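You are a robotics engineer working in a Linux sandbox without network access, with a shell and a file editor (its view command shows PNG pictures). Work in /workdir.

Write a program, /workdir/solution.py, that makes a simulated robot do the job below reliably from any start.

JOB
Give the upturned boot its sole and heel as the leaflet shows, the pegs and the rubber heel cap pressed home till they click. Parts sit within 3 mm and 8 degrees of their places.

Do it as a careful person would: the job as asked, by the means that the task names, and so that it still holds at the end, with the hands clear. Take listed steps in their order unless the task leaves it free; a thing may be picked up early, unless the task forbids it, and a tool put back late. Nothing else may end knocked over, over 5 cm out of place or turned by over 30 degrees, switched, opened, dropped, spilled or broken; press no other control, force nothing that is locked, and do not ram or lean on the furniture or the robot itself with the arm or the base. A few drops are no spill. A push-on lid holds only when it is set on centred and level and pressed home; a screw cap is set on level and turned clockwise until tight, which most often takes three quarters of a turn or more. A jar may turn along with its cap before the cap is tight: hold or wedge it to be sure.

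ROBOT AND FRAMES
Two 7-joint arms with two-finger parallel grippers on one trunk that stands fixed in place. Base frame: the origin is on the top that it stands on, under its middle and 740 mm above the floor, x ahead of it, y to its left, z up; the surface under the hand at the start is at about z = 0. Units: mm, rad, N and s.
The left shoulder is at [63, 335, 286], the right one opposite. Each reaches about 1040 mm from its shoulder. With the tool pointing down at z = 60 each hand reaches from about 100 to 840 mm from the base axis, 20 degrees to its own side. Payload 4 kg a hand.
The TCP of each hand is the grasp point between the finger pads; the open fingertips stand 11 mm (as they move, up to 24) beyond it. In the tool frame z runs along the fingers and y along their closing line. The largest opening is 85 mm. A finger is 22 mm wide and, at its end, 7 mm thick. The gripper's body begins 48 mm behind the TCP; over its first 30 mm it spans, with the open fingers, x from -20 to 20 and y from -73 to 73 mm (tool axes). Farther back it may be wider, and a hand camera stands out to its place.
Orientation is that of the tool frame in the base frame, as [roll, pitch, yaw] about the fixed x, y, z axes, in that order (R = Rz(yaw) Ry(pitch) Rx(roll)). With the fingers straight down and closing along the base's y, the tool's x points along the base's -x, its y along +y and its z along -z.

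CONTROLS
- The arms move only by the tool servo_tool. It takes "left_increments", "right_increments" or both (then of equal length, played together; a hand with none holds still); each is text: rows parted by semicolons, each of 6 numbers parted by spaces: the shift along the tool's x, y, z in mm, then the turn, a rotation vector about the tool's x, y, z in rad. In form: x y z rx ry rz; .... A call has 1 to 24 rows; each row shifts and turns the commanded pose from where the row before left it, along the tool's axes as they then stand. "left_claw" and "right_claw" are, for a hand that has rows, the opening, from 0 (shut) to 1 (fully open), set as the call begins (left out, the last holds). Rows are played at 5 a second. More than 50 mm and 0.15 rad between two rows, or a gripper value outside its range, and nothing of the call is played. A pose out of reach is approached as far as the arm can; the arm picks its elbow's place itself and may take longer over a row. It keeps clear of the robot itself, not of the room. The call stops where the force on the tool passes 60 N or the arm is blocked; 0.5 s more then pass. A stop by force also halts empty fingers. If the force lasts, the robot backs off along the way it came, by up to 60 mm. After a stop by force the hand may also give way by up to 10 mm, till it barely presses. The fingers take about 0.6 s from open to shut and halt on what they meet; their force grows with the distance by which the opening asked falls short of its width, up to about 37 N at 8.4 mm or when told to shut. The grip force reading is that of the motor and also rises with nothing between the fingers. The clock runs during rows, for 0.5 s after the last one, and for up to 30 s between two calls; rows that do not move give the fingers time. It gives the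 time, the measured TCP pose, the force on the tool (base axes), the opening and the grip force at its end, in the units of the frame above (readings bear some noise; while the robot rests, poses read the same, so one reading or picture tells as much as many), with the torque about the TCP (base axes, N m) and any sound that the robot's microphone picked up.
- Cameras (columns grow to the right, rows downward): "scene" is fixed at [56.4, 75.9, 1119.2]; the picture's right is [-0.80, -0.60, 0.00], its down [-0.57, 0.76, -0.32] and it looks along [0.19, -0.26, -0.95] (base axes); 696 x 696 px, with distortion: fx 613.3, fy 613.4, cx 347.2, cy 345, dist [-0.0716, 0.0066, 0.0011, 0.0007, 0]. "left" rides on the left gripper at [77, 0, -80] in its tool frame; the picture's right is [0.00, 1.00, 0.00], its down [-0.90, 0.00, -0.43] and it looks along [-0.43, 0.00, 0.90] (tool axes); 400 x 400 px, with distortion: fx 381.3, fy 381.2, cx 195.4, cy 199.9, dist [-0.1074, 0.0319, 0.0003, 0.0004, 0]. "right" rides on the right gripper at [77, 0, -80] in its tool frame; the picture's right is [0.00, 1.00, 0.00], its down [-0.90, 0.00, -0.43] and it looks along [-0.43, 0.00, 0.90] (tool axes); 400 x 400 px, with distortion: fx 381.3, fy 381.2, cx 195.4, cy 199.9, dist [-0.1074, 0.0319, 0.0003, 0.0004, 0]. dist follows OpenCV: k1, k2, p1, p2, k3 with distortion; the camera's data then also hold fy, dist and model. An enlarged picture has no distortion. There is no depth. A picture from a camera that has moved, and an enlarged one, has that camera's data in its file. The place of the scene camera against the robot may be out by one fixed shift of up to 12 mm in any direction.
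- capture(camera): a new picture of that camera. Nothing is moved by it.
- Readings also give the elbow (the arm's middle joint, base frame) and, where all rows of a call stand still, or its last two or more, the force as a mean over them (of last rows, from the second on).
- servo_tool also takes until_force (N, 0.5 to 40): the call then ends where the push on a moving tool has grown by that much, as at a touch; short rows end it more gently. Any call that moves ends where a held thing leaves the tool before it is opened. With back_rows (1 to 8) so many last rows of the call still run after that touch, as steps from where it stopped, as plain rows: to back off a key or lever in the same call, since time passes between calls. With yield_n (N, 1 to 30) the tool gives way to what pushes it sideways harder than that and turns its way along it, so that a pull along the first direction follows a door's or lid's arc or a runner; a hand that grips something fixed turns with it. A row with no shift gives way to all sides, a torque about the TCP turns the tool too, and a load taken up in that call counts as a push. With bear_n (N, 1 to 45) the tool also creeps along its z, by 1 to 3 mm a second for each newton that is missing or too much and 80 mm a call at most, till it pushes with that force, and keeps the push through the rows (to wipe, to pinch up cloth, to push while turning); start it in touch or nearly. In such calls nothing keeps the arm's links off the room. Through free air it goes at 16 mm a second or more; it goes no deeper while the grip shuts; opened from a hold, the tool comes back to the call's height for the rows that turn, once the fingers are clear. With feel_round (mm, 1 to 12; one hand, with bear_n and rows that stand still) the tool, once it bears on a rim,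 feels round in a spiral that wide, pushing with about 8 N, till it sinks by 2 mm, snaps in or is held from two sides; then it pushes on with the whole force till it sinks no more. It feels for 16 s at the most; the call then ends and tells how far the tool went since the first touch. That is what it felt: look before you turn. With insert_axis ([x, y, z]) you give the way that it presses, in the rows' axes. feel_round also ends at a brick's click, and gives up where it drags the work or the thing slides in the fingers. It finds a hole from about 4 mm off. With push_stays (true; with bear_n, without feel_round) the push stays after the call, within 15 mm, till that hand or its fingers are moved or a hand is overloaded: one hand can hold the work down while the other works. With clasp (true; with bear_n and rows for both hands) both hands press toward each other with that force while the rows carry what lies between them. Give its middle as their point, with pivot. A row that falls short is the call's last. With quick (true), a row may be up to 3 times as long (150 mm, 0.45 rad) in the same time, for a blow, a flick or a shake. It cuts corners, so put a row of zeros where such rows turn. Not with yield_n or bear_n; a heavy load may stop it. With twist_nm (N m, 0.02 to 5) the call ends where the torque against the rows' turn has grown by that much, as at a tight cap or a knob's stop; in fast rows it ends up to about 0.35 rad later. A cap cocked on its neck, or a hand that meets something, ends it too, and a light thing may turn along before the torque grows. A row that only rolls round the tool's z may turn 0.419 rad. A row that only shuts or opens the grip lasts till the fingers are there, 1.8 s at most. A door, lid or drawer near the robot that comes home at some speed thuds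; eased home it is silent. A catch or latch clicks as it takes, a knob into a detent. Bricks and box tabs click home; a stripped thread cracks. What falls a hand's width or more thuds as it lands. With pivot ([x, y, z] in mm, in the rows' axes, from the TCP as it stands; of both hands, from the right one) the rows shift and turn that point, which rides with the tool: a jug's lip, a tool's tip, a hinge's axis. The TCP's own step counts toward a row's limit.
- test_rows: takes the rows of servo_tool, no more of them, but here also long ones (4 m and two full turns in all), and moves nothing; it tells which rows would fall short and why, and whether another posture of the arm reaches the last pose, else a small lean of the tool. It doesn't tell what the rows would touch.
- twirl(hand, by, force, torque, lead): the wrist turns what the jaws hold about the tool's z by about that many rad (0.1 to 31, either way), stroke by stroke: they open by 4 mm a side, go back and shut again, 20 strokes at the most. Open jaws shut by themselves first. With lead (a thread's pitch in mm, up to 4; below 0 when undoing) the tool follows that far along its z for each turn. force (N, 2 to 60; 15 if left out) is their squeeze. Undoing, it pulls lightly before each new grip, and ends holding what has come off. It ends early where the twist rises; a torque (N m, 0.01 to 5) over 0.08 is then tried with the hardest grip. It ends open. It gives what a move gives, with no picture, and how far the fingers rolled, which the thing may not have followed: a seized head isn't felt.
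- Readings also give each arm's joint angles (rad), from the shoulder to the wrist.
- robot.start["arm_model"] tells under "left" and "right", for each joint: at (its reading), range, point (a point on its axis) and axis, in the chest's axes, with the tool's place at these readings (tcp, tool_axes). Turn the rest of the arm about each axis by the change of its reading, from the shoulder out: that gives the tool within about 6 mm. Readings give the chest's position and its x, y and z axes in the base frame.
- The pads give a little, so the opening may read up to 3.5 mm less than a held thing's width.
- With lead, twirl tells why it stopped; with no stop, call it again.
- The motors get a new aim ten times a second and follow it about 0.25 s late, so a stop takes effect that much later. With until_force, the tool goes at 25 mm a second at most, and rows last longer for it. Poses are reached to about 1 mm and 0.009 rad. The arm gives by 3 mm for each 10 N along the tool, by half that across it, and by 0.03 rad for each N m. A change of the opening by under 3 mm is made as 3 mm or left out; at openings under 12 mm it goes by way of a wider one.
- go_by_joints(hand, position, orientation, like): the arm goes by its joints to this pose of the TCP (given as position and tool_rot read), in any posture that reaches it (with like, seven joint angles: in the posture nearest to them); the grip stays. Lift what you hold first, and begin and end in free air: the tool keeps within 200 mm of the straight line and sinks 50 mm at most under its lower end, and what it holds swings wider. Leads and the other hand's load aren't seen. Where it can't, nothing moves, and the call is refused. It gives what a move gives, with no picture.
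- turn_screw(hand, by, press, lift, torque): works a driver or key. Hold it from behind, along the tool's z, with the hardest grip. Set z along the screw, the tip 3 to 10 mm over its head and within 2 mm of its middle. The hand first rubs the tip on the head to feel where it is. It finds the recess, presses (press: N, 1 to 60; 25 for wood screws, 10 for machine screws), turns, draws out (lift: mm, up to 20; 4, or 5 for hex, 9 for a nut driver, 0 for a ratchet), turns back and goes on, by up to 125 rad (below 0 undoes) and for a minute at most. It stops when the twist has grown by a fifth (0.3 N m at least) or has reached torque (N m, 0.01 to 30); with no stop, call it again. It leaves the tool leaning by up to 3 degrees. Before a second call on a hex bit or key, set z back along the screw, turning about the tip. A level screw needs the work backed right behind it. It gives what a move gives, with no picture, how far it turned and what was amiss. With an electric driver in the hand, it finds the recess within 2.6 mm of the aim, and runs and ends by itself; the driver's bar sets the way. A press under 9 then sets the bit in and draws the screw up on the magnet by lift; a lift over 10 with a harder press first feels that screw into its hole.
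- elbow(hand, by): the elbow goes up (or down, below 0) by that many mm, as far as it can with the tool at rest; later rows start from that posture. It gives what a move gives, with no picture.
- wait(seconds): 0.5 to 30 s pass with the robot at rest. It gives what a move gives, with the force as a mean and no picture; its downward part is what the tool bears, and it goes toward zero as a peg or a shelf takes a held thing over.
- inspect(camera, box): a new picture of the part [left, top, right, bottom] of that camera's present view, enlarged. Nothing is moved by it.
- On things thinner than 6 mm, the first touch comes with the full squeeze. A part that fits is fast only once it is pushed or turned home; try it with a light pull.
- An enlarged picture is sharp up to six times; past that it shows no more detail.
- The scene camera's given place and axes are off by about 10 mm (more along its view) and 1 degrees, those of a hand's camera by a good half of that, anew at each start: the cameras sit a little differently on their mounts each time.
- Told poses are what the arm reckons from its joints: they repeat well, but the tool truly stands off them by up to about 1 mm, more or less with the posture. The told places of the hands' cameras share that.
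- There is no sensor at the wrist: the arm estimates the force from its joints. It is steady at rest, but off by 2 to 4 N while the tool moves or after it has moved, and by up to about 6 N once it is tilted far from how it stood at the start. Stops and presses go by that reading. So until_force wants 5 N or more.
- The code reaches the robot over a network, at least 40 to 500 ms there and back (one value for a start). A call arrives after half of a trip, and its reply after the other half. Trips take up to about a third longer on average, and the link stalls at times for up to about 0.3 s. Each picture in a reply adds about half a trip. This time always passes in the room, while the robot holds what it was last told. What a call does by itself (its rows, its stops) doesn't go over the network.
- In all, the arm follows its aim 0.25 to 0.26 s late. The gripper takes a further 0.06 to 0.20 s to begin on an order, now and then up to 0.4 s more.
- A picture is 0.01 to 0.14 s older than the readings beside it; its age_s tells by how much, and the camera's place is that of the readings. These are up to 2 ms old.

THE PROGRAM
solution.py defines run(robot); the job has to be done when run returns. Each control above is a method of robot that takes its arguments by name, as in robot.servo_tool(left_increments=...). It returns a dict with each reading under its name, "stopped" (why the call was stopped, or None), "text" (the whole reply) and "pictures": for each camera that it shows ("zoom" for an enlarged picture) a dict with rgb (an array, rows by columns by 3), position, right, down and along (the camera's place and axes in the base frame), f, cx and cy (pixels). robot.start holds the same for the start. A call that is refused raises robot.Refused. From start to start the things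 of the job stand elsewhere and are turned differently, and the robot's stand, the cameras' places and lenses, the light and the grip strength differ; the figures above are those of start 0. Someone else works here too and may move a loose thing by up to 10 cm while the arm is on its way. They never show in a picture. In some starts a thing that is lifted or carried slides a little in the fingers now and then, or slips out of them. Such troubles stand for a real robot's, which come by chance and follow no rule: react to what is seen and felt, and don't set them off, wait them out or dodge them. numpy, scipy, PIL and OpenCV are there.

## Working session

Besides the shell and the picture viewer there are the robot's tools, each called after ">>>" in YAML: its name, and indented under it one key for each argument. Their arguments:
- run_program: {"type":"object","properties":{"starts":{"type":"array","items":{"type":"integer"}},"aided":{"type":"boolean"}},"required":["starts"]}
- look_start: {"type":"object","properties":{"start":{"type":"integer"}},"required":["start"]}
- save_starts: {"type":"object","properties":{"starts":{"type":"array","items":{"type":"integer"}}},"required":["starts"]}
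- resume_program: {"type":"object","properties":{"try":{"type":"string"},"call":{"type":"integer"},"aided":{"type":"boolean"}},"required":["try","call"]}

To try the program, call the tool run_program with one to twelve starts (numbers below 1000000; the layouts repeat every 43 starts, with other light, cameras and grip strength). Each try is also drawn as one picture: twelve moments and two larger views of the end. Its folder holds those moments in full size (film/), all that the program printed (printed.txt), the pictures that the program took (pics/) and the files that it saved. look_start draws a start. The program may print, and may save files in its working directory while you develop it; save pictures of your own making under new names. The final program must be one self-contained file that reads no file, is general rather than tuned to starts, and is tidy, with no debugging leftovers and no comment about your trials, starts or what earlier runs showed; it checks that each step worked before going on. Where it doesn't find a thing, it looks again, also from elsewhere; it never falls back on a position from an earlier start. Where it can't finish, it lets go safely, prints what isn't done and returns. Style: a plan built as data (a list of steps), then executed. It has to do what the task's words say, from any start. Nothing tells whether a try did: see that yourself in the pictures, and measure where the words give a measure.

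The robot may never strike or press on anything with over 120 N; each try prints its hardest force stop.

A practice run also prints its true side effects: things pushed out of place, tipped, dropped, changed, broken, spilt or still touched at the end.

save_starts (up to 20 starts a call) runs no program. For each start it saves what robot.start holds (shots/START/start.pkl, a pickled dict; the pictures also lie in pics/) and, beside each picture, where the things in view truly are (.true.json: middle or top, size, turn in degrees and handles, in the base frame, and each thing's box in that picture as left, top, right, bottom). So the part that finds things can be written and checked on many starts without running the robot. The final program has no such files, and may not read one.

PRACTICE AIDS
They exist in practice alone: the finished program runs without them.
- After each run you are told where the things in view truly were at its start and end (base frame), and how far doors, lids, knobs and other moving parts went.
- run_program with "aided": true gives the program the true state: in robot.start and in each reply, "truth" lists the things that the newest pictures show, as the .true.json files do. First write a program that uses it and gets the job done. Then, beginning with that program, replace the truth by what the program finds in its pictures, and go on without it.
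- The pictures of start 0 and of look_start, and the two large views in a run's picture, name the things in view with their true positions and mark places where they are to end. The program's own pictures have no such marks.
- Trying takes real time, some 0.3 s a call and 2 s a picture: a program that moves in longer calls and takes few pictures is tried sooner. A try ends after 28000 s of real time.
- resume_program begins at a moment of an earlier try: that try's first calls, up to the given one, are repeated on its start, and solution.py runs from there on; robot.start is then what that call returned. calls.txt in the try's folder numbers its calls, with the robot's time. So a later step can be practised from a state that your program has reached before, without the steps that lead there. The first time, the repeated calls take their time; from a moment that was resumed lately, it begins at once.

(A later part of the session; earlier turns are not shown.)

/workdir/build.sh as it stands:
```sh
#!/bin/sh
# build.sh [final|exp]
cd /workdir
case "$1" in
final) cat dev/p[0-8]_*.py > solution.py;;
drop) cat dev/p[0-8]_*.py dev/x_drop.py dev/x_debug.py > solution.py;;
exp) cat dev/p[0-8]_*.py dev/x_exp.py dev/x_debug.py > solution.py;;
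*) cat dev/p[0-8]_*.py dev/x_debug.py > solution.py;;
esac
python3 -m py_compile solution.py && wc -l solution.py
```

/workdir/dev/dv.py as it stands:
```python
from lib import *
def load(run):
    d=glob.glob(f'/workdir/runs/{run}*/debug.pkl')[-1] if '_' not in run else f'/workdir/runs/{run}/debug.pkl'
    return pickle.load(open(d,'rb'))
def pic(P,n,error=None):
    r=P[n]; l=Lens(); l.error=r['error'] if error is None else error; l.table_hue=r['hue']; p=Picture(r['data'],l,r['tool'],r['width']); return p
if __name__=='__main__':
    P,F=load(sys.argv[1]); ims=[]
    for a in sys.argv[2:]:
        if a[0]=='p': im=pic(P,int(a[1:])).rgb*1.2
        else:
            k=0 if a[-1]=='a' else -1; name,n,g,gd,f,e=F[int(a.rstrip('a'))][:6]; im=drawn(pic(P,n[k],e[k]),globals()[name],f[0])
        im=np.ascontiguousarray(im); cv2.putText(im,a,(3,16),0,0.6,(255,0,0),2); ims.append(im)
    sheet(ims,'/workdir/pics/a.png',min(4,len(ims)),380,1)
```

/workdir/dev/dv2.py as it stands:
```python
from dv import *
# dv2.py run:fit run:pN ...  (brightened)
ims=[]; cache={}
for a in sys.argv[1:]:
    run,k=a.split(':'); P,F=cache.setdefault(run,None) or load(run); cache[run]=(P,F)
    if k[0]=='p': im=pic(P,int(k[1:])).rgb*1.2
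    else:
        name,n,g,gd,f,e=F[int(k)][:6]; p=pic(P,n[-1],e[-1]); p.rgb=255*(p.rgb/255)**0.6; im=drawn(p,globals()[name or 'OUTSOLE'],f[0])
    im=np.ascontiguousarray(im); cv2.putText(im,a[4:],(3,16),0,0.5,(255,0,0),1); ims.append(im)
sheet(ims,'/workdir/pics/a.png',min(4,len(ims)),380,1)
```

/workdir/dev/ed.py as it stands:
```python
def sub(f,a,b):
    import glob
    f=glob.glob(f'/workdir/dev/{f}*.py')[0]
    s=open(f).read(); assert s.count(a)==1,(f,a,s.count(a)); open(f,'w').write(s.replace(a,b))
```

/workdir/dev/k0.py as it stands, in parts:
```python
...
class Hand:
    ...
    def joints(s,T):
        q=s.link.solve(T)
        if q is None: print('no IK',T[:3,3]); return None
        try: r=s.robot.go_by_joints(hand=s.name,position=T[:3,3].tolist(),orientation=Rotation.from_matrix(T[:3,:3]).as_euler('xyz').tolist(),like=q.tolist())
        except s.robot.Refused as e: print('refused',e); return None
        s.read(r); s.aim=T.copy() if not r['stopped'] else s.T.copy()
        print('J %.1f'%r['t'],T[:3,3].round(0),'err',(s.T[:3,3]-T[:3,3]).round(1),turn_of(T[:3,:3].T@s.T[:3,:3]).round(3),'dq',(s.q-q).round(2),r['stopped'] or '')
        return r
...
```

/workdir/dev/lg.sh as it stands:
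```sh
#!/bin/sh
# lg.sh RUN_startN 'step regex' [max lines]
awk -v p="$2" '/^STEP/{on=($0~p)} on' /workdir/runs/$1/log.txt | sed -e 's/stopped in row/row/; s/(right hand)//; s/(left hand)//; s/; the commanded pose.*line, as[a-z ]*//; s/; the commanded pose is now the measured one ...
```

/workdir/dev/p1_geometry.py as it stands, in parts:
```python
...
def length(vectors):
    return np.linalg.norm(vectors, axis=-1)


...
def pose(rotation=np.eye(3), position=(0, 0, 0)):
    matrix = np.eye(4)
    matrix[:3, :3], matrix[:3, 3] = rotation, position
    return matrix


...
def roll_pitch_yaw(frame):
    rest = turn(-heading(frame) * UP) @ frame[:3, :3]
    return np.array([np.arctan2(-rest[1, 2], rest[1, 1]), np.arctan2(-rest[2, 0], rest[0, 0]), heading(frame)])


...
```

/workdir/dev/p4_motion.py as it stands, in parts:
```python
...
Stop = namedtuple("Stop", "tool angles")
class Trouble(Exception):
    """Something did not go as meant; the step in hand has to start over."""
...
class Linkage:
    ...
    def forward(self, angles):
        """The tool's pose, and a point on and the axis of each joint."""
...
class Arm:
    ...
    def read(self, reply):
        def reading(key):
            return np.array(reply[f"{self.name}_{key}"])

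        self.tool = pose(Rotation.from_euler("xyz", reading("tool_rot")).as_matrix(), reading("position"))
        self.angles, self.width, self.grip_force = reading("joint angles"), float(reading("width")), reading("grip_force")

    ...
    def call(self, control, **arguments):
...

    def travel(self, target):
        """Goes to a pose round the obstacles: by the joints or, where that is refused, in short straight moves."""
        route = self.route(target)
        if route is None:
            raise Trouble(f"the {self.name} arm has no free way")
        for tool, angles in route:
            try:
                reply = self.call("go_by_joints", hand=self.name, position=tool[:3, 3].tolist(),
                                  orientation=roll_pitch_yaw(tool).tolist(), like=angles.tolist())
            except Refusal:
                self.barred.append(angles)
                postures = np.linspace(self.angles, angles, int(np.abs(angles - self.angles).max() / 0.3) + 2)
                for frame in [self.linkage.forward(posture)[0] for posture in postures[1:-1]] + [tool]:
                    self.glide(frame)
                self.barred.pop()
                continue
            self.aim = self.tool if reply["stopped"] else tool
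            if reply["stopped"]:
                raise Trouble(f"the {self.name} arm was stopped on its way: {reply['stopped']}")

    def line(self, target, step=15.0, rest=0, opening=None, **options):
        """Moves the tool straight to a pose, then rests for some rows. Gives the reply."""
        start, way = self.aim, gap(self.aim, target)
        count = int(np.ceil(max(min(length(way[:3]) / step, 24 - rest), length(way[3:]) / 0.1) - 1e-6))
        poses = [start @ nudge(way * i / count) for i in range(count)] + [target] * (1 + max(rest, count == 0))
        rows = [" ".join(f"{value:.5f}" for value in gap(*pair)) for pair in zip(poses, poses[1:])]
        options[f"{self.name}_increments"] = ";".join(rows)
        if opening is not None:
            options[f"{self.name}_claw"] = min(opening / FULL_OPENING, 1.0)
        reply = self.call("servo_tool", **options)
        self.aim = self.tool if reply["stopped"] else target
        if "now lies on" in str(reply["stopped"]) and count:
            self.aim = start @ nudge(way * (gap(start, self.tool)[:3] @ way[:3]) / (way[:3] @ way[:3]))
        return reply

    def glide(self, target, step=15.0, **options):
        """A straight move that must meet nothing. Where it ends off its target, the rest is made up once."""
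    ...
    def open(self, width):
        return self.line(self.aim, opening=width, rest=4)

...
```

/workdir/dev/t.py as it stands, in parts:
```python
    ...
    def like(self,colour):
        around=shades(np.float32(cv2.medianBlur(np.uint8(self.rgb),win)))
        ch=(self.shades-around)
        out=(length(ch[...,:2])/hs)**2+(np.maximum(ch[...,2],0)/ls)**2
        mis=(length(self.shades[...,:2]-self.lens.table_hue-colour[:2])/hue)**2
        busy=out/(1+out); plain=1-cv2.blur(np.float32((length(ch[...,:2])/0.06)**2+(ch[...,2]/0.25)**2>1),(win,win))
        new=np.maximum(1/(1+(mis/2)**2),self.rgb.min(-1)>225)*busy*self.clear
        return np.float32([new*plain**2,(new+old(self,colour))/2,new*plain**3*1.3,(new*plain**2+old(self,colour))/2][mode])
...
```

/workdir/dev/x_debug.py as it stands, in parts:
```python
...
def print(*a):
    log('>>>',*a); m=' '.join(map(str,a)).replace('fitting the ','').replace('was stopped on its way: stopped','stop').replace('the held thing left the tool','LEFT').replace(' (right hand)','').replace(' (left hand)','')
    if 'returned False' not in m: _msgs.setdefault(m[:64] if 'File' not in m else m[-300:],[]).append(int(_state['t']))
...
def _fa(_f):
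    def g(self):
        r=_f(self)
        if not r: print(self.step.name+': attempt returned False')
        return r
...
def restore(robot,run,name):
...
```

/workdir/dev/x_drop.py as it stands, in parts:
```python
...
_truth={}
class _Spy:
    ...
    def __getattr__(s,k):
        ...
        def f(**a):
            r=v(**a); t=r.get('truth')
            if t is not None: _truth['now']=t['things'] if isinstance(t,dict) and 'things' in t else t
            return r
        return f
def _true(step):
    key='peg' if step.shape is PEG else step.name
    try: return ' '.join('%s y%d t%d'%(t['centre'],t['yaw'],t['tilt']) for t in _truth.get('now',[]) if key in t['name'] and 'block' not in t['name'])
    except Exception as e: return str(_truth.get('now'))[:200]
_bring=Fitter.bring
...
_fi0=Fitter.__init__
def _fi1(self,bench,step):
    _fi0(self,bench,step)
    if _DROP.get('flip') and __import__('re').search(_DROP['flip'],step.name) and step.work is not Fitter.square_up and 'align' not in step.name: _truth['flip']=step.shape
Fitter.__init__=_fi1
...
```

```bash
cd /workdir; cat > dev/x_exp.py <<'E'
def experiment(robot):
    b,plan=restore(robot,'067_start42','peg 3')
    arm=b.left; _bi.print(arm.angles)
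    target=pose(Rotation.from_euler('xyz',[0.05,-1.56,0.73]).as_matrix(),np.array([334.39,92.96,191.93]))
    q0=arm.angles; q1=np.array([-0.03,1.1,-0.1,1.65,-0.82,1.79,2.8])
    def go(tool,like):
        try:
            arm.call("go_by_joints", hand='left', position=tool[:3,3].tolist(), orientation=roll_pitch_yaw(tool).tolist(), **({} if like is None else dict(like=like.tolist())))
            _bi.print('ok',like,arm.angles,_state['t']); return True
        except Refusal as e: _bi.print('refused',like); return False
    go(target,q1)
    for u in (0.25,0.5,0.7,0.85,1):
        q=q0+u*(q1-q0); go(arm.linkage.forward(q)[0],q)
        if u<1 and go(target,q1): break
    _bi.print('back'); 
    go(arm.linkage.forward(q0)[0],q0)
E
./build.sh exp; sed -n '244,249p' runs/067_start42/calls.txt
```

```text
1929 solution.py
244 508.4 s servo_tool
245 510.2 s servo_tool
246 510.4 s inspect
247 513.9 s go_by_joints
248 515.3 s servo_tool
249 516.5 s servo_tool
```

>>> resume_program:
  try: "067_start42"
  call: 246

```text
start 42: the program ran to its end; ended at 543 s after 6 calls; force stops 0; side effects: none; picture: runs/068_start42/film.png
truly, at the start (base frame, mm): leather midsole middle [327.0, 120.0, 12.0], turned 5.0 degrees; rubber outsole middle [228.0, 279.0, 12.0], turned -6.0 degrees; brown heel lift middle [478.0, -323.0, 19.0], turned -92.0 degrees; cream heel lift middle [485.0, -154.0, 19.0], turned -92.0 degrees; red heel lift middle [481.0, -239.0, 19.0], turned -92.0 degrees; steel shank middle [385.0, -151.0, 19.0], turned -92.0 degrees; cork filler middle [382.0, -236.0, 19.0], turned -92.0 degrees; beech peg middle [185.0, -236.0, 21.0], turned -79.0 degrees; rubber heel cap middle [378.0, -320.0, 21.0], turned -92.0 degrees;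 leaflet middle [646.0, 6.0, 133.0], turned -88.0 degrees; heel board middle [427.0, -238.0, 9.0], turned -92.0 degrees
truly, at the end (base frame, mm): leather midsole middle [327.0, 121.0, 11.0], turned 5.0 degrees; rubber outsole middle [228.0, 279.0, 12.0], turned -6.0 degrees; brown heel lift middle [478.0, -323.0, 19.0], turned -92.0 degrees; cream heel lift middle [485.0, -154.0, 19.0], turned -92.0 degrees; red heel lift middle [481.0, -239.0, 19.0], turned -92.0 degrees; steel shank middle [385.0, -151.0, 19.0], turned -92.0 degrees; cork filler middle [382.0, -236.0, 19.0], turned -92.0 degrees; beech peg middle [305.0, 54.0, 152.0], turned -147.0 degrees; beech peg middle [212.0, -194.0, 3.0], turned -147.0 degrees; beech peg middle [330.0, 53.0, 152.0], turned -30.0 degrees; rubber heel cap middle [378.0, -320.0, 21.0], turned -92.0 degrees; leaflet middle [646.0, 6.0, 133.0], turned -88.0 degrees; heel board middle [427.0, -238.0, 9.0], turned -92.0 degrees; sole board middle [347.0, 280.0, 14.0], turned -74.0 degrees; peg block middle [178.0, -197.0, 8.0], turned -79.0 degrees
[ 0.68  0.7   0.01  1.7  -0.07  0.74 -1.65]
ok [-0.03  1.1  -0.1   1.65 -0.82  1.79  2.8 ] [ 0.27  0.93 -0.09  1.66 -0.45  1.16  0.76] 525.0
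ok [ 0.5   0.8  -0.02  1.69 -0.25  1.   -0.53] [ 0.52  0.8  -0.    1.69 -0.27  1.   -0.52] 529.5
ok [-0.03  1.1  -0.1   1.65 -0.82  1.79  2.8 ] [ 0.27  0.93 -0.07  1.66 -0.48  1.16  0.81] 534.7
back
ok [ 0.68  0.7   0.01  1.7  -0.07  0.74 -1.65] [ 0.69  0.7   0.03  1.7  -0.1   0.74 -1.61] 542.5
```

>>> resume_program:
  try: "067_start42"
  call: 247

```text
start 42: the program ran to its end; ended at 569 s after 6 calls; force stops 0; side effects: none; picture: runs/069_start42/film.png
truly, at the start (base frame, mm): leather midsole middle [327.0, 120.0, 12.0], turned 5.0 degrees; rubber outsole middle [228.0, 279.0, 12.0], turned -6.0 degrees; brown heel lift middle [478.0, -323.0, 19.0], turned -92.0 degrees; cream heel lift middle [485.0, -154.0, 19.0], turned -92.0 degrees; red heel lift middle [481.0, -239.0, 19.0], turned -92.0 degrees; steel shank middle [385.0, -151.0, 19.0], turned -92.0 degrees; cork filler middle [382.0, -236.0, 19.0], turned -92.0 degrees; beech peg middle [185.0, -236.0, 21.0], turned -79.0 degrees; rubber heel cap middle [378.0, -320.0, 21.0], turned -92.0 degrees; leaflet middle [646.0, 6.0, 133.0], turned -88.0 degrees; heel board middle [427.0, -238.0, 9.0], turned -92.0 degrees
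truly, at the end (base frame, mm): leather midsole middle [327.0, 120.0, 12.0], turned 5.0 degrees; rubber outsole middle [228.0, 279.0, 12.0], turned -6.0 degrees; brown heel lift middle [478.0, -323.0, 19.0], turned -92.0 degrees; cream heel lift middle [485.0, -154.0, 19.0], turned -92.0 degrees; red heel lift middle [481.0, -239.0, 19.0], turned -92.0 degrees; steel shank middle [385.0, -151.0, 19.0], turned -92.0 degrees; cork filler middle [382.0, -236.0, 19.0], turned -92.0 degrees; beech peg middle [305.0, 54.0, 152.0], turned -147.0 degrees; beech peg middle [212.0, -194.0, 3.0], turned -147.0 degrees; beech peg middle [330.0, 53.0, 152.0], turned -30.0 degrees; rubber heel cap middle [378.0, -320.0, 21.0], turned -92.0 degrees; leaflet middle [646.0, 6.0, 133.0], turned -88.0 degrees; heel board middle [427.0, -238.0, 9.0], turned -92.0 degrees; sole board middle [347.0, 280.0, 14.0], turned -74.0 degrees
[ 0.7   0.41  0.04  1.2  -0.06  1.53 -1.68]
ok [-0.03  1.1  -0.1   1.65 -0.82  1.79  2.8 ] [-0.06  1.1  -0.15  1.65 -0.8   1.76  2.77] 534.3
ok [ 0.52  0.59  0.    1.31 -0.25  1.59 -0.56] [ 0.53  0.59  0.02  1.3  -0.25  1.6  -0.56] 544.7
ok [-0.03  1.1  -0.1   1.65 -0.82  1.79  2.8 ] [-0.07  1.11 -0.16  1.65 -0.79  1.76  2.76] 555.1
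back
ok [ 0.7   0.41  0.04  1.2  -0.06  1.53 -1.68] [ 0.71  0.41  0.07  1.2  -0.07  1.53 -1.67] 568.6
```

```bash
cd /workdir/dev; cat > /tmp/e1.py <<'E'
from ed import *
s=open('/workdir/dev/p4_motion.py').read()
i=s.index('    def travel(self, target):'); j=s.index('    def line(self')
s=s[:i]+'''    def swing(self, stop):
        """Goes to a stop by the joints. Tells whether the robot agreed to."""
        try:
            reply = self.call("go_by_joints", hand=self.name, position=stop.tool[:3, 3].tolist(),
                              orientation=roll_pitch_yaw(stop.tool).tolist(), like=stop.angles.tolist())
        except Refusal:
            return False
        self.aim = self.tool if reply["stopped"] else stop.tool
        if reply["stopped"]:
            raise Trouble(f"the {self.name} arm was stopped on its way: {reply['stopped']}")
        return True

    def travel(self, target):
        """Goes to a pose round the obstacles. A swing that is refused is made in short ones, or else in straight moves."""
        route = self.route(target)
        if route is None:
            raise Trouble(f"the {self.name} arm has no free way")
        for stop in route:
            if not self.swing(stop):
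                self.barred.append(stop.angles)
                postures = np.linspace(self.angles, stop.angles, int(np.abs(stop.angles - self.angles).max() / 0.4) + 2)
                for hop in [Stop(self.linkage.forward(angles)[0], angles) for angles in postures[1:-1]] + [stop]:
                    if not self.swing(hop):
                        self.glide(hop.tool)
                    if np.abs(self.angles - hop.angles).max() > 0.4:
                        raise Trouble(f"the {self.name} arm took another posture than was planned")
                self.barred.pop()

'''+s[j:]
open('/workdir/dev/p4_motion.py','w').write(s)
s=open('/workdir/dev/x_drop.py').read()
s=s.replace('''            if t is not None: _truth['now']=t['things'] if isinstance(t,dict) and 'things' in t else t
''','''            if t is not None:
                _truth['now']=t['things'] if isinstance(t,dict) and 'things' in t else t
                for th in _truth['now']:
                    if 'centre' in th and th['name']!='beech peg' and th['centre'][1]>-600:
                        old=_truth.setdefault('was',{}).get(th['name']); new=np.array(th['centre']); _truth['was'][th['name']]=new
                        if old is not None and length(old-new)>1.9 and th['name']!=_truth.get('step'): print('MOVED',th['name'],(new-old).round())
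''')
s=s.replace('''    _fi0(self,bench,step)
''','''    _fi0(self,bench,step); _truth.get('was',{}).pop(_truth.get('step'),None); _truth['step']=step.name
''')
open('/workdir/dev/x_drop.py','w').write(s)
E
PYTHONPATH=. python3 /tmp/e1.py; cd ..; for s in 34 32 35 31; do echo == $s; grep -E "^STEP|>>>" runs/060_start$s/log.txt | sed 's/>>> [a-z ]*: //; s/STEP /\n/; s/ call [0-9]*/:/; s/attempt returned False/F/' | cut -c1-75 | tr '\n' ';' | sed 's/;;/\n/g' | grep -vE "^peg|:$" ; echo; done
```

```text
== 34
steel shank:;set_down;F;the fingers did not close on it;the fingers did not close on it;the fingers did not close on it;the left hand was stopped on its way: stopped in row 4 (left hand): the hel;the left arm was stopped on its way: stopped (left hand): the held thing le
leather midsole:;set_down;>>> refused;>>> refused;>>> refused;>>> refused;the left hand was stopped on its way: stopped in row 3 (left hand): the hel;set_down;F
rubber outsole:;it yields, and has to be taken by its middle
brown heel lift:;set_down;F;set_down;F
cream heel lift:;set_down;F;set_down;F;>>> refused;it was not found;it was not found;it was not found;it was not found;it was not found
red heel lift:;set_down;F;set_down;>>> refused;>>> refused;F;the pegs did not find the holes;probe [1.4 0. ];F
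rubber heel cap:;set_down;>>> refused;F;set_down;>>> refused;F;

== 32
steel shank:;set_down;F;it does not lie where it was seen;set_down;F;the fingers did not close on it;the fingers did not close on it
cork filler:;F
leather midsole:;set_down;the left hand did not get where it was sent;the right arm has no free way;set_down;F
rubber outsole:;it yields, and has to be taken by its middle
brown heel lift:;set_down;F;set_down;F
cream heel lift:;set_down;F;set_down;F
red heel lift:;set_down;F
rubber heel cap:;set_down;>>> refused;the right hand was stopped on its way: stopped in row 1 (right hand): the h;set_down;>>> refused;F;the pegs did not find the holes;the pegs did not find the holes;set_down;F;

== 35
;peg 1:;>>> peg 1: it was not found
steel shank:;set_down;F;set_down;>>> refused;F;the fingers did not close on it;it was not seen in the hand;set_down;the left arm was stopped on its way: stopped (left hand): the held thing le
leather midsole:;the left hand was stopped on its way: stopped in row 3 (left hand): the hel
rubber outsole:;the fingers met something on their way down;it yields, and has to be taken by its middle;F;it yields, and has to be taken by its middle
brown heel lift:;set_down;F;set_down;the right hand was stopped on its way: stopped in row 6 (right hand): the a
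cream heel lift:;set_down;F;set_down;F;set_down;F
red heel lift:;set_down;>>> refused;F
rubber heel cap:;set_down;F;set_down;F;

== 31
;peg 1:;>>> peg 1: press;>>> peg 1: F;>>> peg 1: press;>>> peg 1: F;>>> peg 1: press;>>> peg 1: F;>>> peg 1: set_down;>>> refused;>>> peg 1: F;>>> peg 1: the right arm has no free way;>>> peg 1: the right arm has no free way;>>> peg 1: the right arm has no free way
steel shank:;set_down;F;it does not lie where it was seen
leather midsole:;set_down;F;set_down;the left hand was stopped on its way: stopped in row 6 (left hand): the arm;F;F;F;F;F
rubber outsole:;it yields, and has to be taken by its middle
brown heel lift:;set_down;F;set_down;F;set_down;F;F;F;F;F
cream heel lift:;set_down;F;set_down;F;F;F;F;F;F
red heel lift:;set_down;>>> refused;F;set_down;>>> refused;F;F;F;F;F;F
rubber heel cap:;set_down;F;set_down;F;the pegs did not find the holes;the pegs did not find the holes;set_down;F;the pegs did not find the holes;the pegs did not find the holes;set_down;
```

```bash
cd /workdir; sed -i "s/^_DROP=.*/_DROP=dict(p=0.5,names='shank|cork|sole|lift|cap',flip='',only='')/" dev/x_drop.py; ./build.sh drop
```

```text
1998 solution.py
```

>>> run_program:
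  starts: [33,38,39,40,42,7]
  aided: true

```text
start 33: the simulator could not run this start; take another

start 38: the program ran to its end; ended at 2396 s after 966 calls; force stops 1, the hardest at 60 N; side effects: none; picture: runs/070_start38/film.png
truly, at the start (base frame, mm): leather midsole middle [384.0, 384.0, 17.0], turned 29.0 degrees; rubber outsole middle [168.0, 82.0, 6.0], turned 154.0 degrees; brown heel lift middle [483.0, -279.0, 19.0], turned -86.0 degrees; cream heel lift middle [472.0, -110.0, 19.0], turned -86.0 degrees; red heel lift middle [478.0, -195.0, 19.0], turned -86.0 degrees; steel shank middle [373.0, -117.0, 19.0], turned -86.0 degrees; cork filler middle [378.0, -202.0, 19.0], turned -86.0 degrees; beech peg middle [174.0, -107.0, 21.0], turned -69.0 degrees; beech peg middle [188.0, -144.0, 21.0], turned -69.0 degrees; beech peg middle [203.0, -182.0, 21.0], turned -69.0 degrees; rubber heel cap middle [383.0, -287.0, 21.0], turned -86.0 degrees; leaflet middle [647.0, 69.0, 133.0], turned -89.0 degrees; peg block middle [188.0, -144.0, 8.0], turned -69.0 degrees; heel board middle [423.0, -199.0, 9.0], turned -86.0 degrees
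truly, at the end (base frame, mm): leather midsole middle [318.0, 47.0, 150.0], turned -90.0 degrees; rubber outsole middle [318.0, 47.0, 154.0], turned -90.0 degrees; brown heel lift middle [457.0, -128.0, 16.0], turned 103.0 degrees; cream heel lift middle [317.0, 114.0, 154.0], turned -90.0 degrees; red heel lift middle [316.0, 114.0, 159.0], turned -90.0 degrees; beech peg middle [305.0, 104.0, 152.0], turned -75.0 degrees; beech peg middle [329.0, 104.0, 152.0], turned -90.0 degrees; beech peg middle [317.0, 126.0, 152.0], turned -45.0 degrees; rubber heel cap middle [317.0, 113.0, 170.0], turned -90.0 degrees; sole board middle [291.0, 299.0, 14.0], turned -73.0 degrees; leaflet middle [647.0, 69.0, 133.0], turned -89.0 degrees; peg block middle [188.0, -144.0, 8.0], turned -69.0 degrees; heel board middle [424.0, -179.0, 9.0], turned -86.0 degrees
FAILED: ['brown heel lift']
steel shank: drop @264 | steel shank: the fingers met something on their way down @283 | steel shank: the right arm stop: LEFT; the commanded pose is now @312 | steel shank: set_down @392x2 | steel shank: the fingers did not close on it @427 | cork filler: drop @515 | cork filler: the fingers did not close on it @534 | MOVED brown heel lift [ 0. 16.  0.] @542 | MOVED cream heel lift [-1. 16.  0.] @542 | MOVED red heel lift [ 0. 16.  0.] @542 | MOVED rubber heel cap [ 0. 15.  0.] @542 | MOVED heel board [-1. 15.  0.] @542 | leather midsole: drop @589 | rubber outsole: it yields, and has to be taken by its middle @644 | rubber outsole: drop @671 | brown heel lift: drop @743 | brown heel lift: the left arm stop: the arm was blocked (arm nea @839 | refused @896x6 | brown heel lift: the right hand did not get where it was sent @1004 | brown heel lift: it was not found @1357x3 | brown heel lift: the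 left hand did not get where it was sent @1562 | red heel lift: the right hand stop in row 3: LEFT; the commanded @2237 | MOVED brown heel lift [ -7.  13. -17.] @2244 | red heel lift: drop @2264 | red heel lift: the fingers did not close on it @2286 | MOVED brown heel lift [1. 5. 0.] @2291 | MOVED rubber heel cap [2. 4. 0.] @2291 | MOVED heel board [2. 5. 0.] @2291 | rubber heel cap: drop @2362

start 39: the program ran to its end; ended at 734 s after 405 calls; force stops 0; side effects: none; picture: runs/070_start39/film.png
truly, at the start (base frame, mm): leather midsole middle [429.0, 346.0, 12.0], turned 7.0 degrees; rubber outsole middle [293.0, 496.0, 17.0], turned 96.0 degrees; brown heel lift middle [453.0, -211.0, 19.0], turned -88.0 degrees; cream heel lift middle [448.0, -41.0, 19.0], turned -88.0 degrees; red heel lift middle [450.0, -127.0, 19.0], turned -88.0 degrees; steel shank middle [348.0, -46.0, 19.0], turned -88.0 degrees; cork filler middle [351.0, -131.0, 19.0], turned -88.0 degrees; beech peg middle [244.0, -14.0, 21.0], turned -83.0 degrees; beech peg middle [249.0, -54.0, 21.0], turned -83.0 degrees; beech peg middle [254.0, -94.0, 21.0], turned -83.0 degrees; rubber heel cap middle [353.0, -215.0, 21.0], turned -88.0 degrees; heel board middle [396.0, -129.0, 9.0], turned -88.0 degrees; leaflet middle [646.0, 160.0, 133.0], turned -90.0 degrees
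truly, at the end (base frame, mm): leather midsole middle [318.0, 146.0, 150.0], turned -90.0 degrees; rubber outsole middle [318.0, 146.0, 154.0], turned -90.0 degrees; brown heel lift middle [317.0, 215.0, 154.0], turned -90.0 degrees; cream heel lift middle [317.0, 214.0, 159.0], turned -90.0 degrees; red heel lift middle [317.0, 214.0, 163.0], turned -89.0 degrees; beech peg middle [305.0, 204.0, 152.0], turned -105.0 degrees; beech peg middle [329.0, 204.0, 152.0], turned -90.0 degrees; beech peg middle [317.0, 226.0, 152.0], turned -60.0 degrees; rubber heel cap middle [317.0, 213.0, 170.0], turned -90.0 degrees; sole board middle [389.0, 431.0, 14.0], turned -80.0 degrees; peg block middle [249.0, -54.0, 8.0], turned -83.0 degrees; leaflet middle [649.0, 161.0, 133.0], turned -91.0 degrees; heel board middle [396.0, -129.0, 9.0], turned -88.0 degrees
FAILED: []
peg 1: probe [1.4 0. ] @151 | steel shank: drop @261 | cork filler: drop @330 | leather midsole: the fingers met something on their way down @379 | leather midsole: drop @405 | MOVED leaflet [3. 1. 0.] @411 | rubber outsole: it yields, and has to be taken by its middle @463 | MOVED sole board [ 3. -1.  0.] @486 | cream heel lift: the right arm stop: LEFT; the commanded pose is @574 | rubber heel cap: drop @680 | rubber heel cap: press @723

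start 40: the program ran to its end; ended at 943 s after 431 calls; force stops 0; side effects: none; picture: runs/070_start40/film.png
truly, at the start (base frame, mm): leather midsole middle [363.0, 403.0, 25.0], turned -85.0 degrees; rubber outsole middle [196.0, 436.0, 13.0], turned 12.0 degrees; brown heel lift middle [484.0, -172.0, 19.0], turned -89.0 degrees; cream heel lift middle [481.0, -2.0, 19.0], turned -89.0 degrees; red heel lift middle [483.0, -87.0, 19.0], turned -89.0 degrees; steel shank middle [381.0, -5.0, 19.0], turned -89.0 degrees; cork filler middle [383.0, -90.0, 19.0], turned -89.0 degrees; beech peg middle [219.0, 13.0, 21.0], turned -101.0 degrees; beech peg middle [211.0, -27.0, 21.0], turned -101.0 degrees; beech peg middle [203.0, -66.0, 21.0], turned -101.0 degrees; rubber heel cap middle [384.0, -175.0, 21.0], turned -89.0 degrees; heel board middle [428.0, -89.0, 9.0], turned -89.0 degrees; peg block middle [211.0, -27.0, 8.0], turned -101.0 degrees; leaflet middle [591.0, 287.0, 133.0], turned -78.0 degrees
truly, at the end (base frame, mm): leather midsole middle [318.0, 147.0, 150.0], turned -90.0 degrees; rubber outsole middle [318.0, 146.0, 154.0], turned -90.0 degrees; brown heel lift middle [317.0, 214.0, 154.0], turned -90.0 degrees; cream heel lift middle [317.0, 214.0, 159.0], turned -90.0 degrees; red heel lift middle [317.0, 214.0, 163.0], turned -90.0 degrees; rubber heel cap middle [317.0, 213.0, 170.0], turned -90.0 degrees; sole board middle [308.0, 399.0, 14.0], turned -85.0 degrees; leaflet middle [591.0, 287.0, 133.0], turned -78.0 degrees; peg block middle [211.0, -27.0, 8.0], turned -101.0 degrees; heel board middle [428.0, -89.0, 9.0], turned -89.0 degrees
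FAILED: []
steel shank: drop @275 | steel shank: set_down @303 | steel shank: the fingers did not close on it @408x2 | steel shank: the left hand stop in row 4: LEFT; the commanded po @468 | brown heel lift: drop @681 | brown heel lift: set_down @707 | cream heel lift: drop @794

start 42: the program ran to its end; ended at 1504 s after 740 calls; force stops 0; side effects: none; picture: runs/070_start42/film.png
truly, at the start (base frame, mm): leather midsole middle [327.0, 120.0, 12.0], turned 5.0 degrees; rubber outsole middle [228.0, 279.0, 12.0], turned -6.0 degrees; brown heel lift middle [478.0, -323.0, 19.0], turned -92.0 degrees; cream heel lift middle [485.0, -154.0, 19.0], turned -92.0 degrees; red heel lift middle [481.0, -239.0, 19.0], turned -92.0 degrees; steel shank middle [385.0, -151.0, 19.0], turned -92.0 degrees; cork filler middle [382.0, -236.0, 19.0], turned -92.0 degrees; beech peg middle [185.0, -236.0, 21.0], turned -79.0 degrees; rubber heel cap middle [378.0, -320.0, 21.0], turned -92.0 degrees; leaflet middle [646.0, 6.0, 133.0], turned -88.0 degrees; heel board middle [427.0, -238.0, 9.0], turned -92.0 degrees
truly, at the end (base frame, mm): leather midsole middle [335.0, 112.0, 13.0], turned -46.0 degrees; rubber outsole middle [318.0, -3.0, 150.0], turned -90.0 degrees; brown heel lift middle [316.0, 65.0, 150.0], turned -90.0 degrees; cream heel lift middle [317.0, 64.0, 155.0], turned -91.0 degrees; red heel lift middle [317.0, 64.0, 159.0], turned -91.0 degrees; steel shank middle [451.0, -159.0, 10.0], turned -102.0 degrees; beech peg middle [317.0, 76.0, 152.0], turned -16.0 degrees; rubber heel cap middle [317.0, 63.0, 170.0], turned -90.0 degrees; sole board middle [347.0, 282.0, 14.0], turned -74.0 degrees; leaflet middle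 [646.0, 6.0, 133.0], turned -88.0 degrees; peg block middle [178.0, -197.0, 8.0], turned -80.0 degrees; heel board middle [427.0, -237.0, 9.0], turned -92.0 degrees
FAILED: ['steel shank', 'leather midsole', 'rubber outsole']
peg 3: probe [-0.7  1.2] @250 | steel shank: drop @286 | steel shank: the fingers met something on their way down @323x6 | MOVED cream heel lift [-3. -1.  0.] @347 | MOVED cream heel lift [-1. -3.  0.] @397 | MOVED cream heel lift [ 1. -2. -1.] @440 | leather midsole: the fingers did not close on it @546 | leather midsole: the right hand stop in row 4: LEFT; the command @579 | leather midsole: the right hand stop in row 3: LEFT; the command @609 | MOVED sole board [0. 2. 0.] @618 | leather midsole: the left hand stop in row 6: LEFT; the commande @632x4 | rubber outsole: it yields, and has to be taken by its middle @736x2 | rubber outsole: the fingers did not close on it @803x3 | rubber outsole: it was not seen in the hand @865 | brown heel lift: the right arm stop: LEFT; the commanded pose is @908 | brown heel lift: probe [-0.7  1.2] @948 | cream heel lift: drop @984 | MOVED red heel lift [2. 0. 0.] @1015 | red heel lift: drop @1055 | red heel lift: the fingers did not close on it @1077 | MOVED steel shank [-2.  1.  0.] @1085 | rubber heel cap: drop @1167 | rubber heel cap: the fingers did not close on it @1188 | MOVED heel board [2. 0. 0.] @1196 | refused @1410x4 | rubber heel cap: the right hand did not get where it was sent @1413x2 | rubber heel cap: the fingers met something on their way down @1444 | rubber heel cap: press @1493

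start 7: the program ran to its end; ended at 1150 s after 540 calls; force stops 0; side effects: none; picture: runs/070_start7/film.png
truly, at the start (base frame, mm): leather midsole middle [187.0, 153.0, 9.0], turned -152.0 degrees; rubber outsole middle [-169.0, 74.0, 11.0], turned -152.0 degrees; brown heel lift middle [460.0, -108.0, 19.0], turned -42.0 degrees; cream heel lift middle [333.0, 4.0, 19.0], turned -42.0 degrees; red heel lift middle [397.0, -52.0, 19.0], turned -42.0 degrees; steel shank middle [268.0, -71.0, 19.0], turned -42.0 degrees; cork filler middle [332.0, -127.0, 19.0], turned -42.0 degrees; beech peg middle [72.0, -124.0, 21.0], turned -33.0 degrees; beech peg middle [106.0, -145.0, 21.0], turned -33.0 degrees; beech peg middle [139.0, -167.0, 21.0], turned -33.0 degrees; rubber heel cap middle [395.0, -184.0, 21.0], turned -42.0 degrees; heel board middle [362.0, -94.0, 9.0], turned -42.0 degrees; leaflet middle [354.0, 272.0, 133.0], turned -45.0 degrees
truly, at the end (base frame, mm): leather midsole middle [121.0, 45.0, 150.0], turned -45.0 degrees; rubber outsole middle [121.0, 46.0, 154.0], turned -46.0 degrees; brown heel lift middle [72.0, 94.0, 154.0], turned -45.0 degrees; cream heel lift middle [72.0, 93.0, 159.0], turned -45.0 degrees; red heel lift middle [73.0, 92.0, 163.0], turned -44.0 degrees; beech peg middle [71.0, 77.0, 152.0], turned -15.0 degrees; beech peg middle [88.0, 94.0, 152.0], turned -45.0 degrees; beech peg middle [64.0, 101.0, 152.0], turned -15.0 degrees; rubber heel cap middle [340.0, -270.0, 4.0], turned -42.0 degrees; heel board middle [362.0, -94.0, 9.0], turned -42.0 degrees; peg block middle [105.0, -146.0, 8.0], turned -32.0 degrees
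FAILED: ['rubber heel cap']
peg 3: probe [1.4 0. ] @251 | cork filler: drop @332 | refused @379x5 | leather midsole: the right arm took another posture than was pla @387x2 | rubber outsole: it yields, and has to be taken by its middle @529 | rubber outsole: drop @572 | brown heel lift: drop @667 | cream heel lift: drop @737 | cream heel lift: the fingers met something on their way down @760 | cream heel lift: set_down @792 | red heel lift: drop @892 | MOVED leather midsole [2. 1. 0.] @951 | rubber heel cap: set_down @972x7
```

```bash
cd /workdir; dev/lg.sh 070_start7 'cap' 40 200 | sed 's/head pan.*//' | grep -E "grip|>>>|fit|TRUTH" | head -16; echo; dev/lg.sh 070_start42 'midsole' 200 200 | grep -E "grip|>>>|TRUTH|opening': 0|FORCE|left the|u8" | head -40
```

```text
>>> MOVED leather midsole [2. 1. 0.]
 fit132 CAP p[110] (385.63 -175.48 16.35 | -0.01 0.14 -41.55) sup 0.97 moved [-0.34 -0.57 -0.68 -0.01 0.14 0.45]
 fit133 CAP p[111] (385.59 -175.41 16.05 | -0.04 0.88 -41.51) sup 0.97 moved [ 0.01 0.04 -0.46 -0.03 0.74 0.04]
 TRUTH [395.0, -184.0, 21.0] y-42 t0 | found [ 395. -184. 22.] side 1
 grip right (12.71 0.00 22.48 | 180.00 0.00 90.00) pitch 0 cost 0.0 side 1 cpu 0.0
 fit134 CAP p[111, 112] (385.53 -175.34 16.55 | -0.13 0.35 -41.60) sup 0.97 moved [-0.16 0. 0.61 -0.1 -0.53 -0.09]
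 fit135 None p[113] (385.69 -176.06 60.85 | -1.32 0.84 -41.77) sup 1.00 moved [ 0.22 -0.58 -0.7 -1.18 0.49 -0.16]
>>> rubber heel cap: set_down
>>> rubber heel cap: attempt returned False
 fit136 CAP p[114] (330.68 -261.35 0.12 | 0.29 0.24 -41.68) sup 0.98 moved [ 0.24 -2.5 -3.34 0.29 0.24 0.32]
 fit137 CAP p[115] (330.42 -261.43 -0.35 | 0.34 0.25 -41.56) sup 0.99 moved [-0.14 -0.21 -0.47 0.05 0.01 0.12]
 TRUTH [340.0, -270.0, 4.0] y-42 t0 | found [ 340. -270. 6.] side 1
 grip right (12.71 0.00 22.48 | 180.00 0.00 90.00) pitch 0 cost 0.0 side 1 cpu 0.0
 fit138 CAP p[115, 116] (330.36 -261.17 -0.37 | 0.11 0.21 -41.56) sup 0.99 moved [-0.22 0.18 -0.01 -0.23 -0.04 0. ]
 fit139 None p[117] (329.93 -261.55 43.88 | -0.96 0.63 -41.74) sup 0.97 moved [-0.03 -0.14 -0.94 -1.07 0.3 -0.18]
>>> rubber heel cap: set_down

 TRUTH [327.0, 120.0, 12.0] y5 t17 | found [327. 122. 14.] side 1
 grip right (14.66 0.02 21.23 | 180.00 -10.00 0.00) pitch 10 cost 0.0 side 1 cpu 0.2
 r line t541 #249 [262.3 117.8 28.9] err [ 0.12 0.1 -0.58 -0.21 0.17 -0.25] w58.8/0 F[1. 2. 2.] u8 
>>> leather midsole: the fingers did not close on it
 TRUTH [329.0, 123.0, 14.0] y15 t8 | found [330. 124. 16.] side 1
 grip right (2.85 -0.16 22.69 | 180.00 32.00 180.00) pitch -32 cost 1.5 side 1 cpu 0.3
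 r line t576 #265 [258. 104.4 37.8] err [ 0.02 0.35 0.08 0.01 0.21 -0.23] w55.9/0 F[ 3. 2. -2.] u8 
 r line t579 #267 [258. 104.4 82.8] err [ 6.9 0.43 15.2 0.01 0.21 -0.23] w26.6/0 F[ 4. 1. -3.] row 4 : the held thing left the tool 
>>> leather midsole: the right hand was stopped on its way: row 4 : the held thing left the tool
 TRUTH [336.0, 120.0, 13.0] y17 t9 | found [335. 121. 16.] side 1
 grip right (112.00 0.75 25.73 | 180.00 0.00 0.00) pitch 0 cost 4.0 side 1 cpu 0.5
 r line t605 #280 [366.6 132.3 27.1] err [-0.62 0.25 -0.08 0.27 0.02 -0.14] w74.4/0 F[ 4. 1. -0.] u8 
 r line t610 #283 [366.6 132.3 72.1] err [ -1.25 0.03 -15.41 -1.24 0.04 0.15] w45.1/0 F[ 3. 2. -0.] row 3 : the held thing left the tool 
>>> leather midsole: the right hand was stopped on its way: row 3 : the held thing left the tool
>>> MOVED sole board [0. 2. 0.]
 TRUTH [339.0, 106.0, 12.0] y-6 t17 | found [340. 108. 15.] side 1
 grip left (112.00 0.75 25.73 | 180.00 0.00 0.00) pitch 0 cost 4.0 side 1 cpu 0.1
 l line t629 #294 [373.1 108.5 27.4] err [-0.33 -0.25 0.13 0.1 -0.09 0.02] w74.0/0 F[-0. -1. 2.] u8 
 l line t632 #296 [373.1 108.5 72.4] err [-0.19 0.13 0.24 0.2 0.11 -0.04] w45.1/0 F[-2. -0. -0.] row 6 : the held thing left the tool 
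>>> leather midsole: the left hand was stopped on its way: row 6 : the held thing left the tool
 TRUTH [340.0, 105.0, 11.0] y-14 t16 | found [341. 107. 14.] side 1
 grip left (110.76 0.75 27.37 | 180.00 10.00 0.00) pitch -10 cost 4.0 side 1 cpu 0.2
 l line t653 #309 [372.7 103.3 28.1] err [ 0.04 -0.31 0.2 -0.03 0.04 -0.05] w74.0/0 F[-0. -1. 2.] u8 
 l line t657 #311 [372.7 103.3 73.1] err [ 0.25 0.53 -0.46 0.06 0.18 -0.13] w45.1/0 F[-1. -1. 2.] row 6 : the held thing left the tool 
>>> leather midsole: the left hand was stopped on its way: row 6 : the held thing left the tool
 TRUTH [338.0, 105.0, 11.0] y-14 t16 | found [339. 107. 14.] side 1
 grip left (110.76 0.75 27.37 | 180.00 10.00 0.00) pitch -10 cost 4.0 side 1 cpu 0.3
 l line t678 #324 [371.1 103.6 28.3] err [-0.15 -0.02 0.25 -0.15 -0.15 -0.02] w74.0/0 F[-0. -0. 3.] u8 
 l line t681 #326 [371.1 103.6 73.3] err [-0.08 0.08 -0.28 0.05 -0.01 -0.09] w45.1/0 F[-1. -0. 3.] row 6 : the held thing left the tool 
>>> leather midsole: the left hand was stopped on its way: row 6 : the held thing left the tool
 TRUTH [332.0, 97.0, 14.0] y-21 t18 | found [333. 99. 17.] side 1
 grip left (135.99 1.23 29.20 | 180.00 33.77 0.00) pitch -32 cost 6.0 side 1 cpu 0.7
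 l line t704 #339 [387.7 84.8 33.6] err [-0.29 -0.44 -0.19 -0.14 -0.2 0.18] w72.2/0 F[ 0. -2. 1.] u8 
 l line t707 #341 [387.7 84.8 78.6] err [-0.55 0.14 -0.16 0. -0.08 0.17] w43.3/0 F[-2. -2. 1.] row 6 : the held thing left the tool 
>>> leather midsole: the left hand was stopped on its way: row 6 : the held thing left the tool
```

```bash
cd /workdir; dev/lg.sh 070_start42 'midsole' 34 200 | cut -c1-170; cd dev; python3 dv2.py $(../dev/lg.sh 070_start42 midsole 45 | grep -o "fit[0-9]* MIDSOLE p\[[0-9]*, " | grep -o "fit[0-9]*" | sed 's/fit/070_start42:/' | head -3) 070_start42:p3
```

```text
STEP leather midsole call 237
 r travel t519 #238 [ 460.2 -330. 400. ] err [-0.39 0.1 -0.68 0. 0.08 0.17] w51.4/0 F[ 1. 2. -1.] 
 l travel t523 #239 [314. 134.4 202.6] err [-0.35 0.5 0.06 -0.04 0.11 0.19] w20.7/0 F[1. 0. 1.] 
 l line t525 #240 [314. 134.4 202.6] err [ 0.02 0.29 0.08 -0.04 0.11 0.19] w85.1/0 F[ 0. -0. 1.] {'opening': 85.0} 
 fit64 MIDSOLE p[70] (248.25 110.89 8.32 | -18.93 3.06 5.04) sup 1.00 moved [ 0.5 1.98 2.15 -18.9 3.19 -0.44]
 fit65 MIDSOLE p[71] (248.22 110.87 8.34 | -18.46 3.01 5.04) sup 1.00 moved [-0.03 -0.14 0.07 0.47 -0.04 -0.02]
 TRUTH [327.0, 120.0, 12.0] y5 t17 | found [327. 122. 14.] side 1
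 grip right (14.66 0.02 21.23 | 180.00 -10.00 0.00) pitch 10 cost 0.0 side 1 cpu 0.2
 l travel t530 #243 [294. 465. 330.] err [ 0.26 -0.31 -0.2 -0.03 0.23 -0.08] w85.1/0 F[-1. -0. -1.] 
 r travel t536 #245 [256.5 132.5 71.5] err [ 0.04 -0.17 0.75 0.1 0.07 -0.2 ] w51.4/0 F[ 3. 0. -0.] 
 r line t537 #246 [256.5 132.5 71.5] err [ 0.06 -0.11 0.56 0.1 0.07 -0.2 ] w58.8/0 F[ 4. 0. -1.] {'opening': 59.0} 
 fit66 MIDSOLE p[71, 72] (247.16 109.88 8.49 | -17.98 3.12 5.04) sup 1.00 moved [-1.13 -0.92 -0.32 0.48 0.1 0.03]
 r line t539 #248 [258.7 124.8 51.6] err [ 0.18 0.11 0.14 -0.38 0.17 -0.25] w58.8/0 F[ 2. 2. -1.] u15 
 r line t541 #249 [262.3 117.8 28.9] err [ 0.12 0.1 -0.58 -0.21 0.17 -0.25] w58.8/0 F[1. 2. 2.] u8 
 r line t543 #250 [262.3 117.8 28.9] err [ 0.07 -1.67 -4.44 -0.1 0.22 -0.23] w30.0/0 F[2. 4. 5.] {'opening': 30.0} 
 r line t546 #251 [262.3 117.8 28.9] err [-0.34 -1.21 -4.76 -0.27 0.2 -0.18] w58.8/0 F[ 2. 2. -3.] {'opening': 59.0} 
 r line t547 #252 [258.7 124.8 51.6] err [-0.34 -0.27 -0.25 -0.22 0.2 -0.18] w58.8/0 F[ 4. 2. -2.] 
>>> leather midsole: the fingers did not close on it
 r line t549 #253 [258.7 124.8 86.6] err [-0.12 0.2 0.04 -0.22 0.2 -0.18] w58.8/0 F[ 3. 1. -2.] u15 
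 r travel t555 #255 [ 446.6 -226.5 400. ] err [-0.25 0.27 -0.04 0.04 -0.14 0.27] w58.8/0 F[ 4. 3. -3.] 
 l travel t559 #256 [317.9 139. 204.8] err [ 0.11 0.13 0.19 -0.2 -0.12 -0.01] w85.1/0 F[-2. 2. 0.] 
 fit67 MIDSOLE p[73] (252.38 102.25 14.71 | -3.36 6.85 14.63) sup 0.98 moved [ 1.14 1.99 1.74 -3.51 6.77 2.82]
 fit68 MIDSOLE p[74] (252.48 102.23 15.25 | -3.41 7.02 14.65) sup 0.98 moved [ 0.05 -0.02 0.31 -0.05 0.17 0.04]
 TRUTH [329.0, 123.0, 14.0] y15 t8 | found [330. 124. 16.] side 1
 grip right (2.85 -0.16 22.69 | 180.00 32.00 180.00) pitch -32 cost 1.5 side 1 cpu 0.3
 l travel t563 #259 [294. 465. 330.] err [ 0.02 -0.68 -0.3 -0.21 -0.11 0.09] w85.1/0 F[-1. -1. 1.] 
 r travel t570 #261 [238.6 102.2 78.1] err [ 0.11 0.06 -0.04 -0.17 -0.06 -0.05] w58.8/0 F[ 1. -0. -1.] 
 r line t572 #262 [238.6 102.2 78.1] err [ 0.14 -0.05 0.18 -0.17 -0.06 -0.05] w55.9/0 F[ 1. -1. -1.] {'opening': 56.1} 
 fit69 MIDSOLE p[74, 75] (252.75 101.98 15.66 | -2.91 7.15 14.65) sup 0.98 moved [ 0.18 -0.42 0.23 0.49 0.13 0.01]
 r line t574 #264 [247.9 102.8 59.5] err [ 0.15 0.01 0.2 0.01 0.21 -0.23] w55.9/0 F[1. 1. 0.] u15 
 r line t576 #265 [258. 104.4 37.8] err [ 0.02 0.35 0.08 0.01 0.21 -0.23] w55.9/0 F[ 3. 2. -2.] u8 
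 r line t578 #266 [258. 104.4 37.8] err [ 0.02 0.36 -0.14 0.01 0.21 -0.23] w47.4/43 F[ 3. 2. -1.] {'opening': 27.1} 
 r line t579 #267 [258. 104.4 82.8] err [ 6.9 0.43 15.2 0.01 0.21 -0.23] w26.6/0 F[ 4. 1. -3.] row 4 : the held thing left the tool 
>>> leather midsole: the right hand was stopped on its way: row 4 : the held thing left the tool
```

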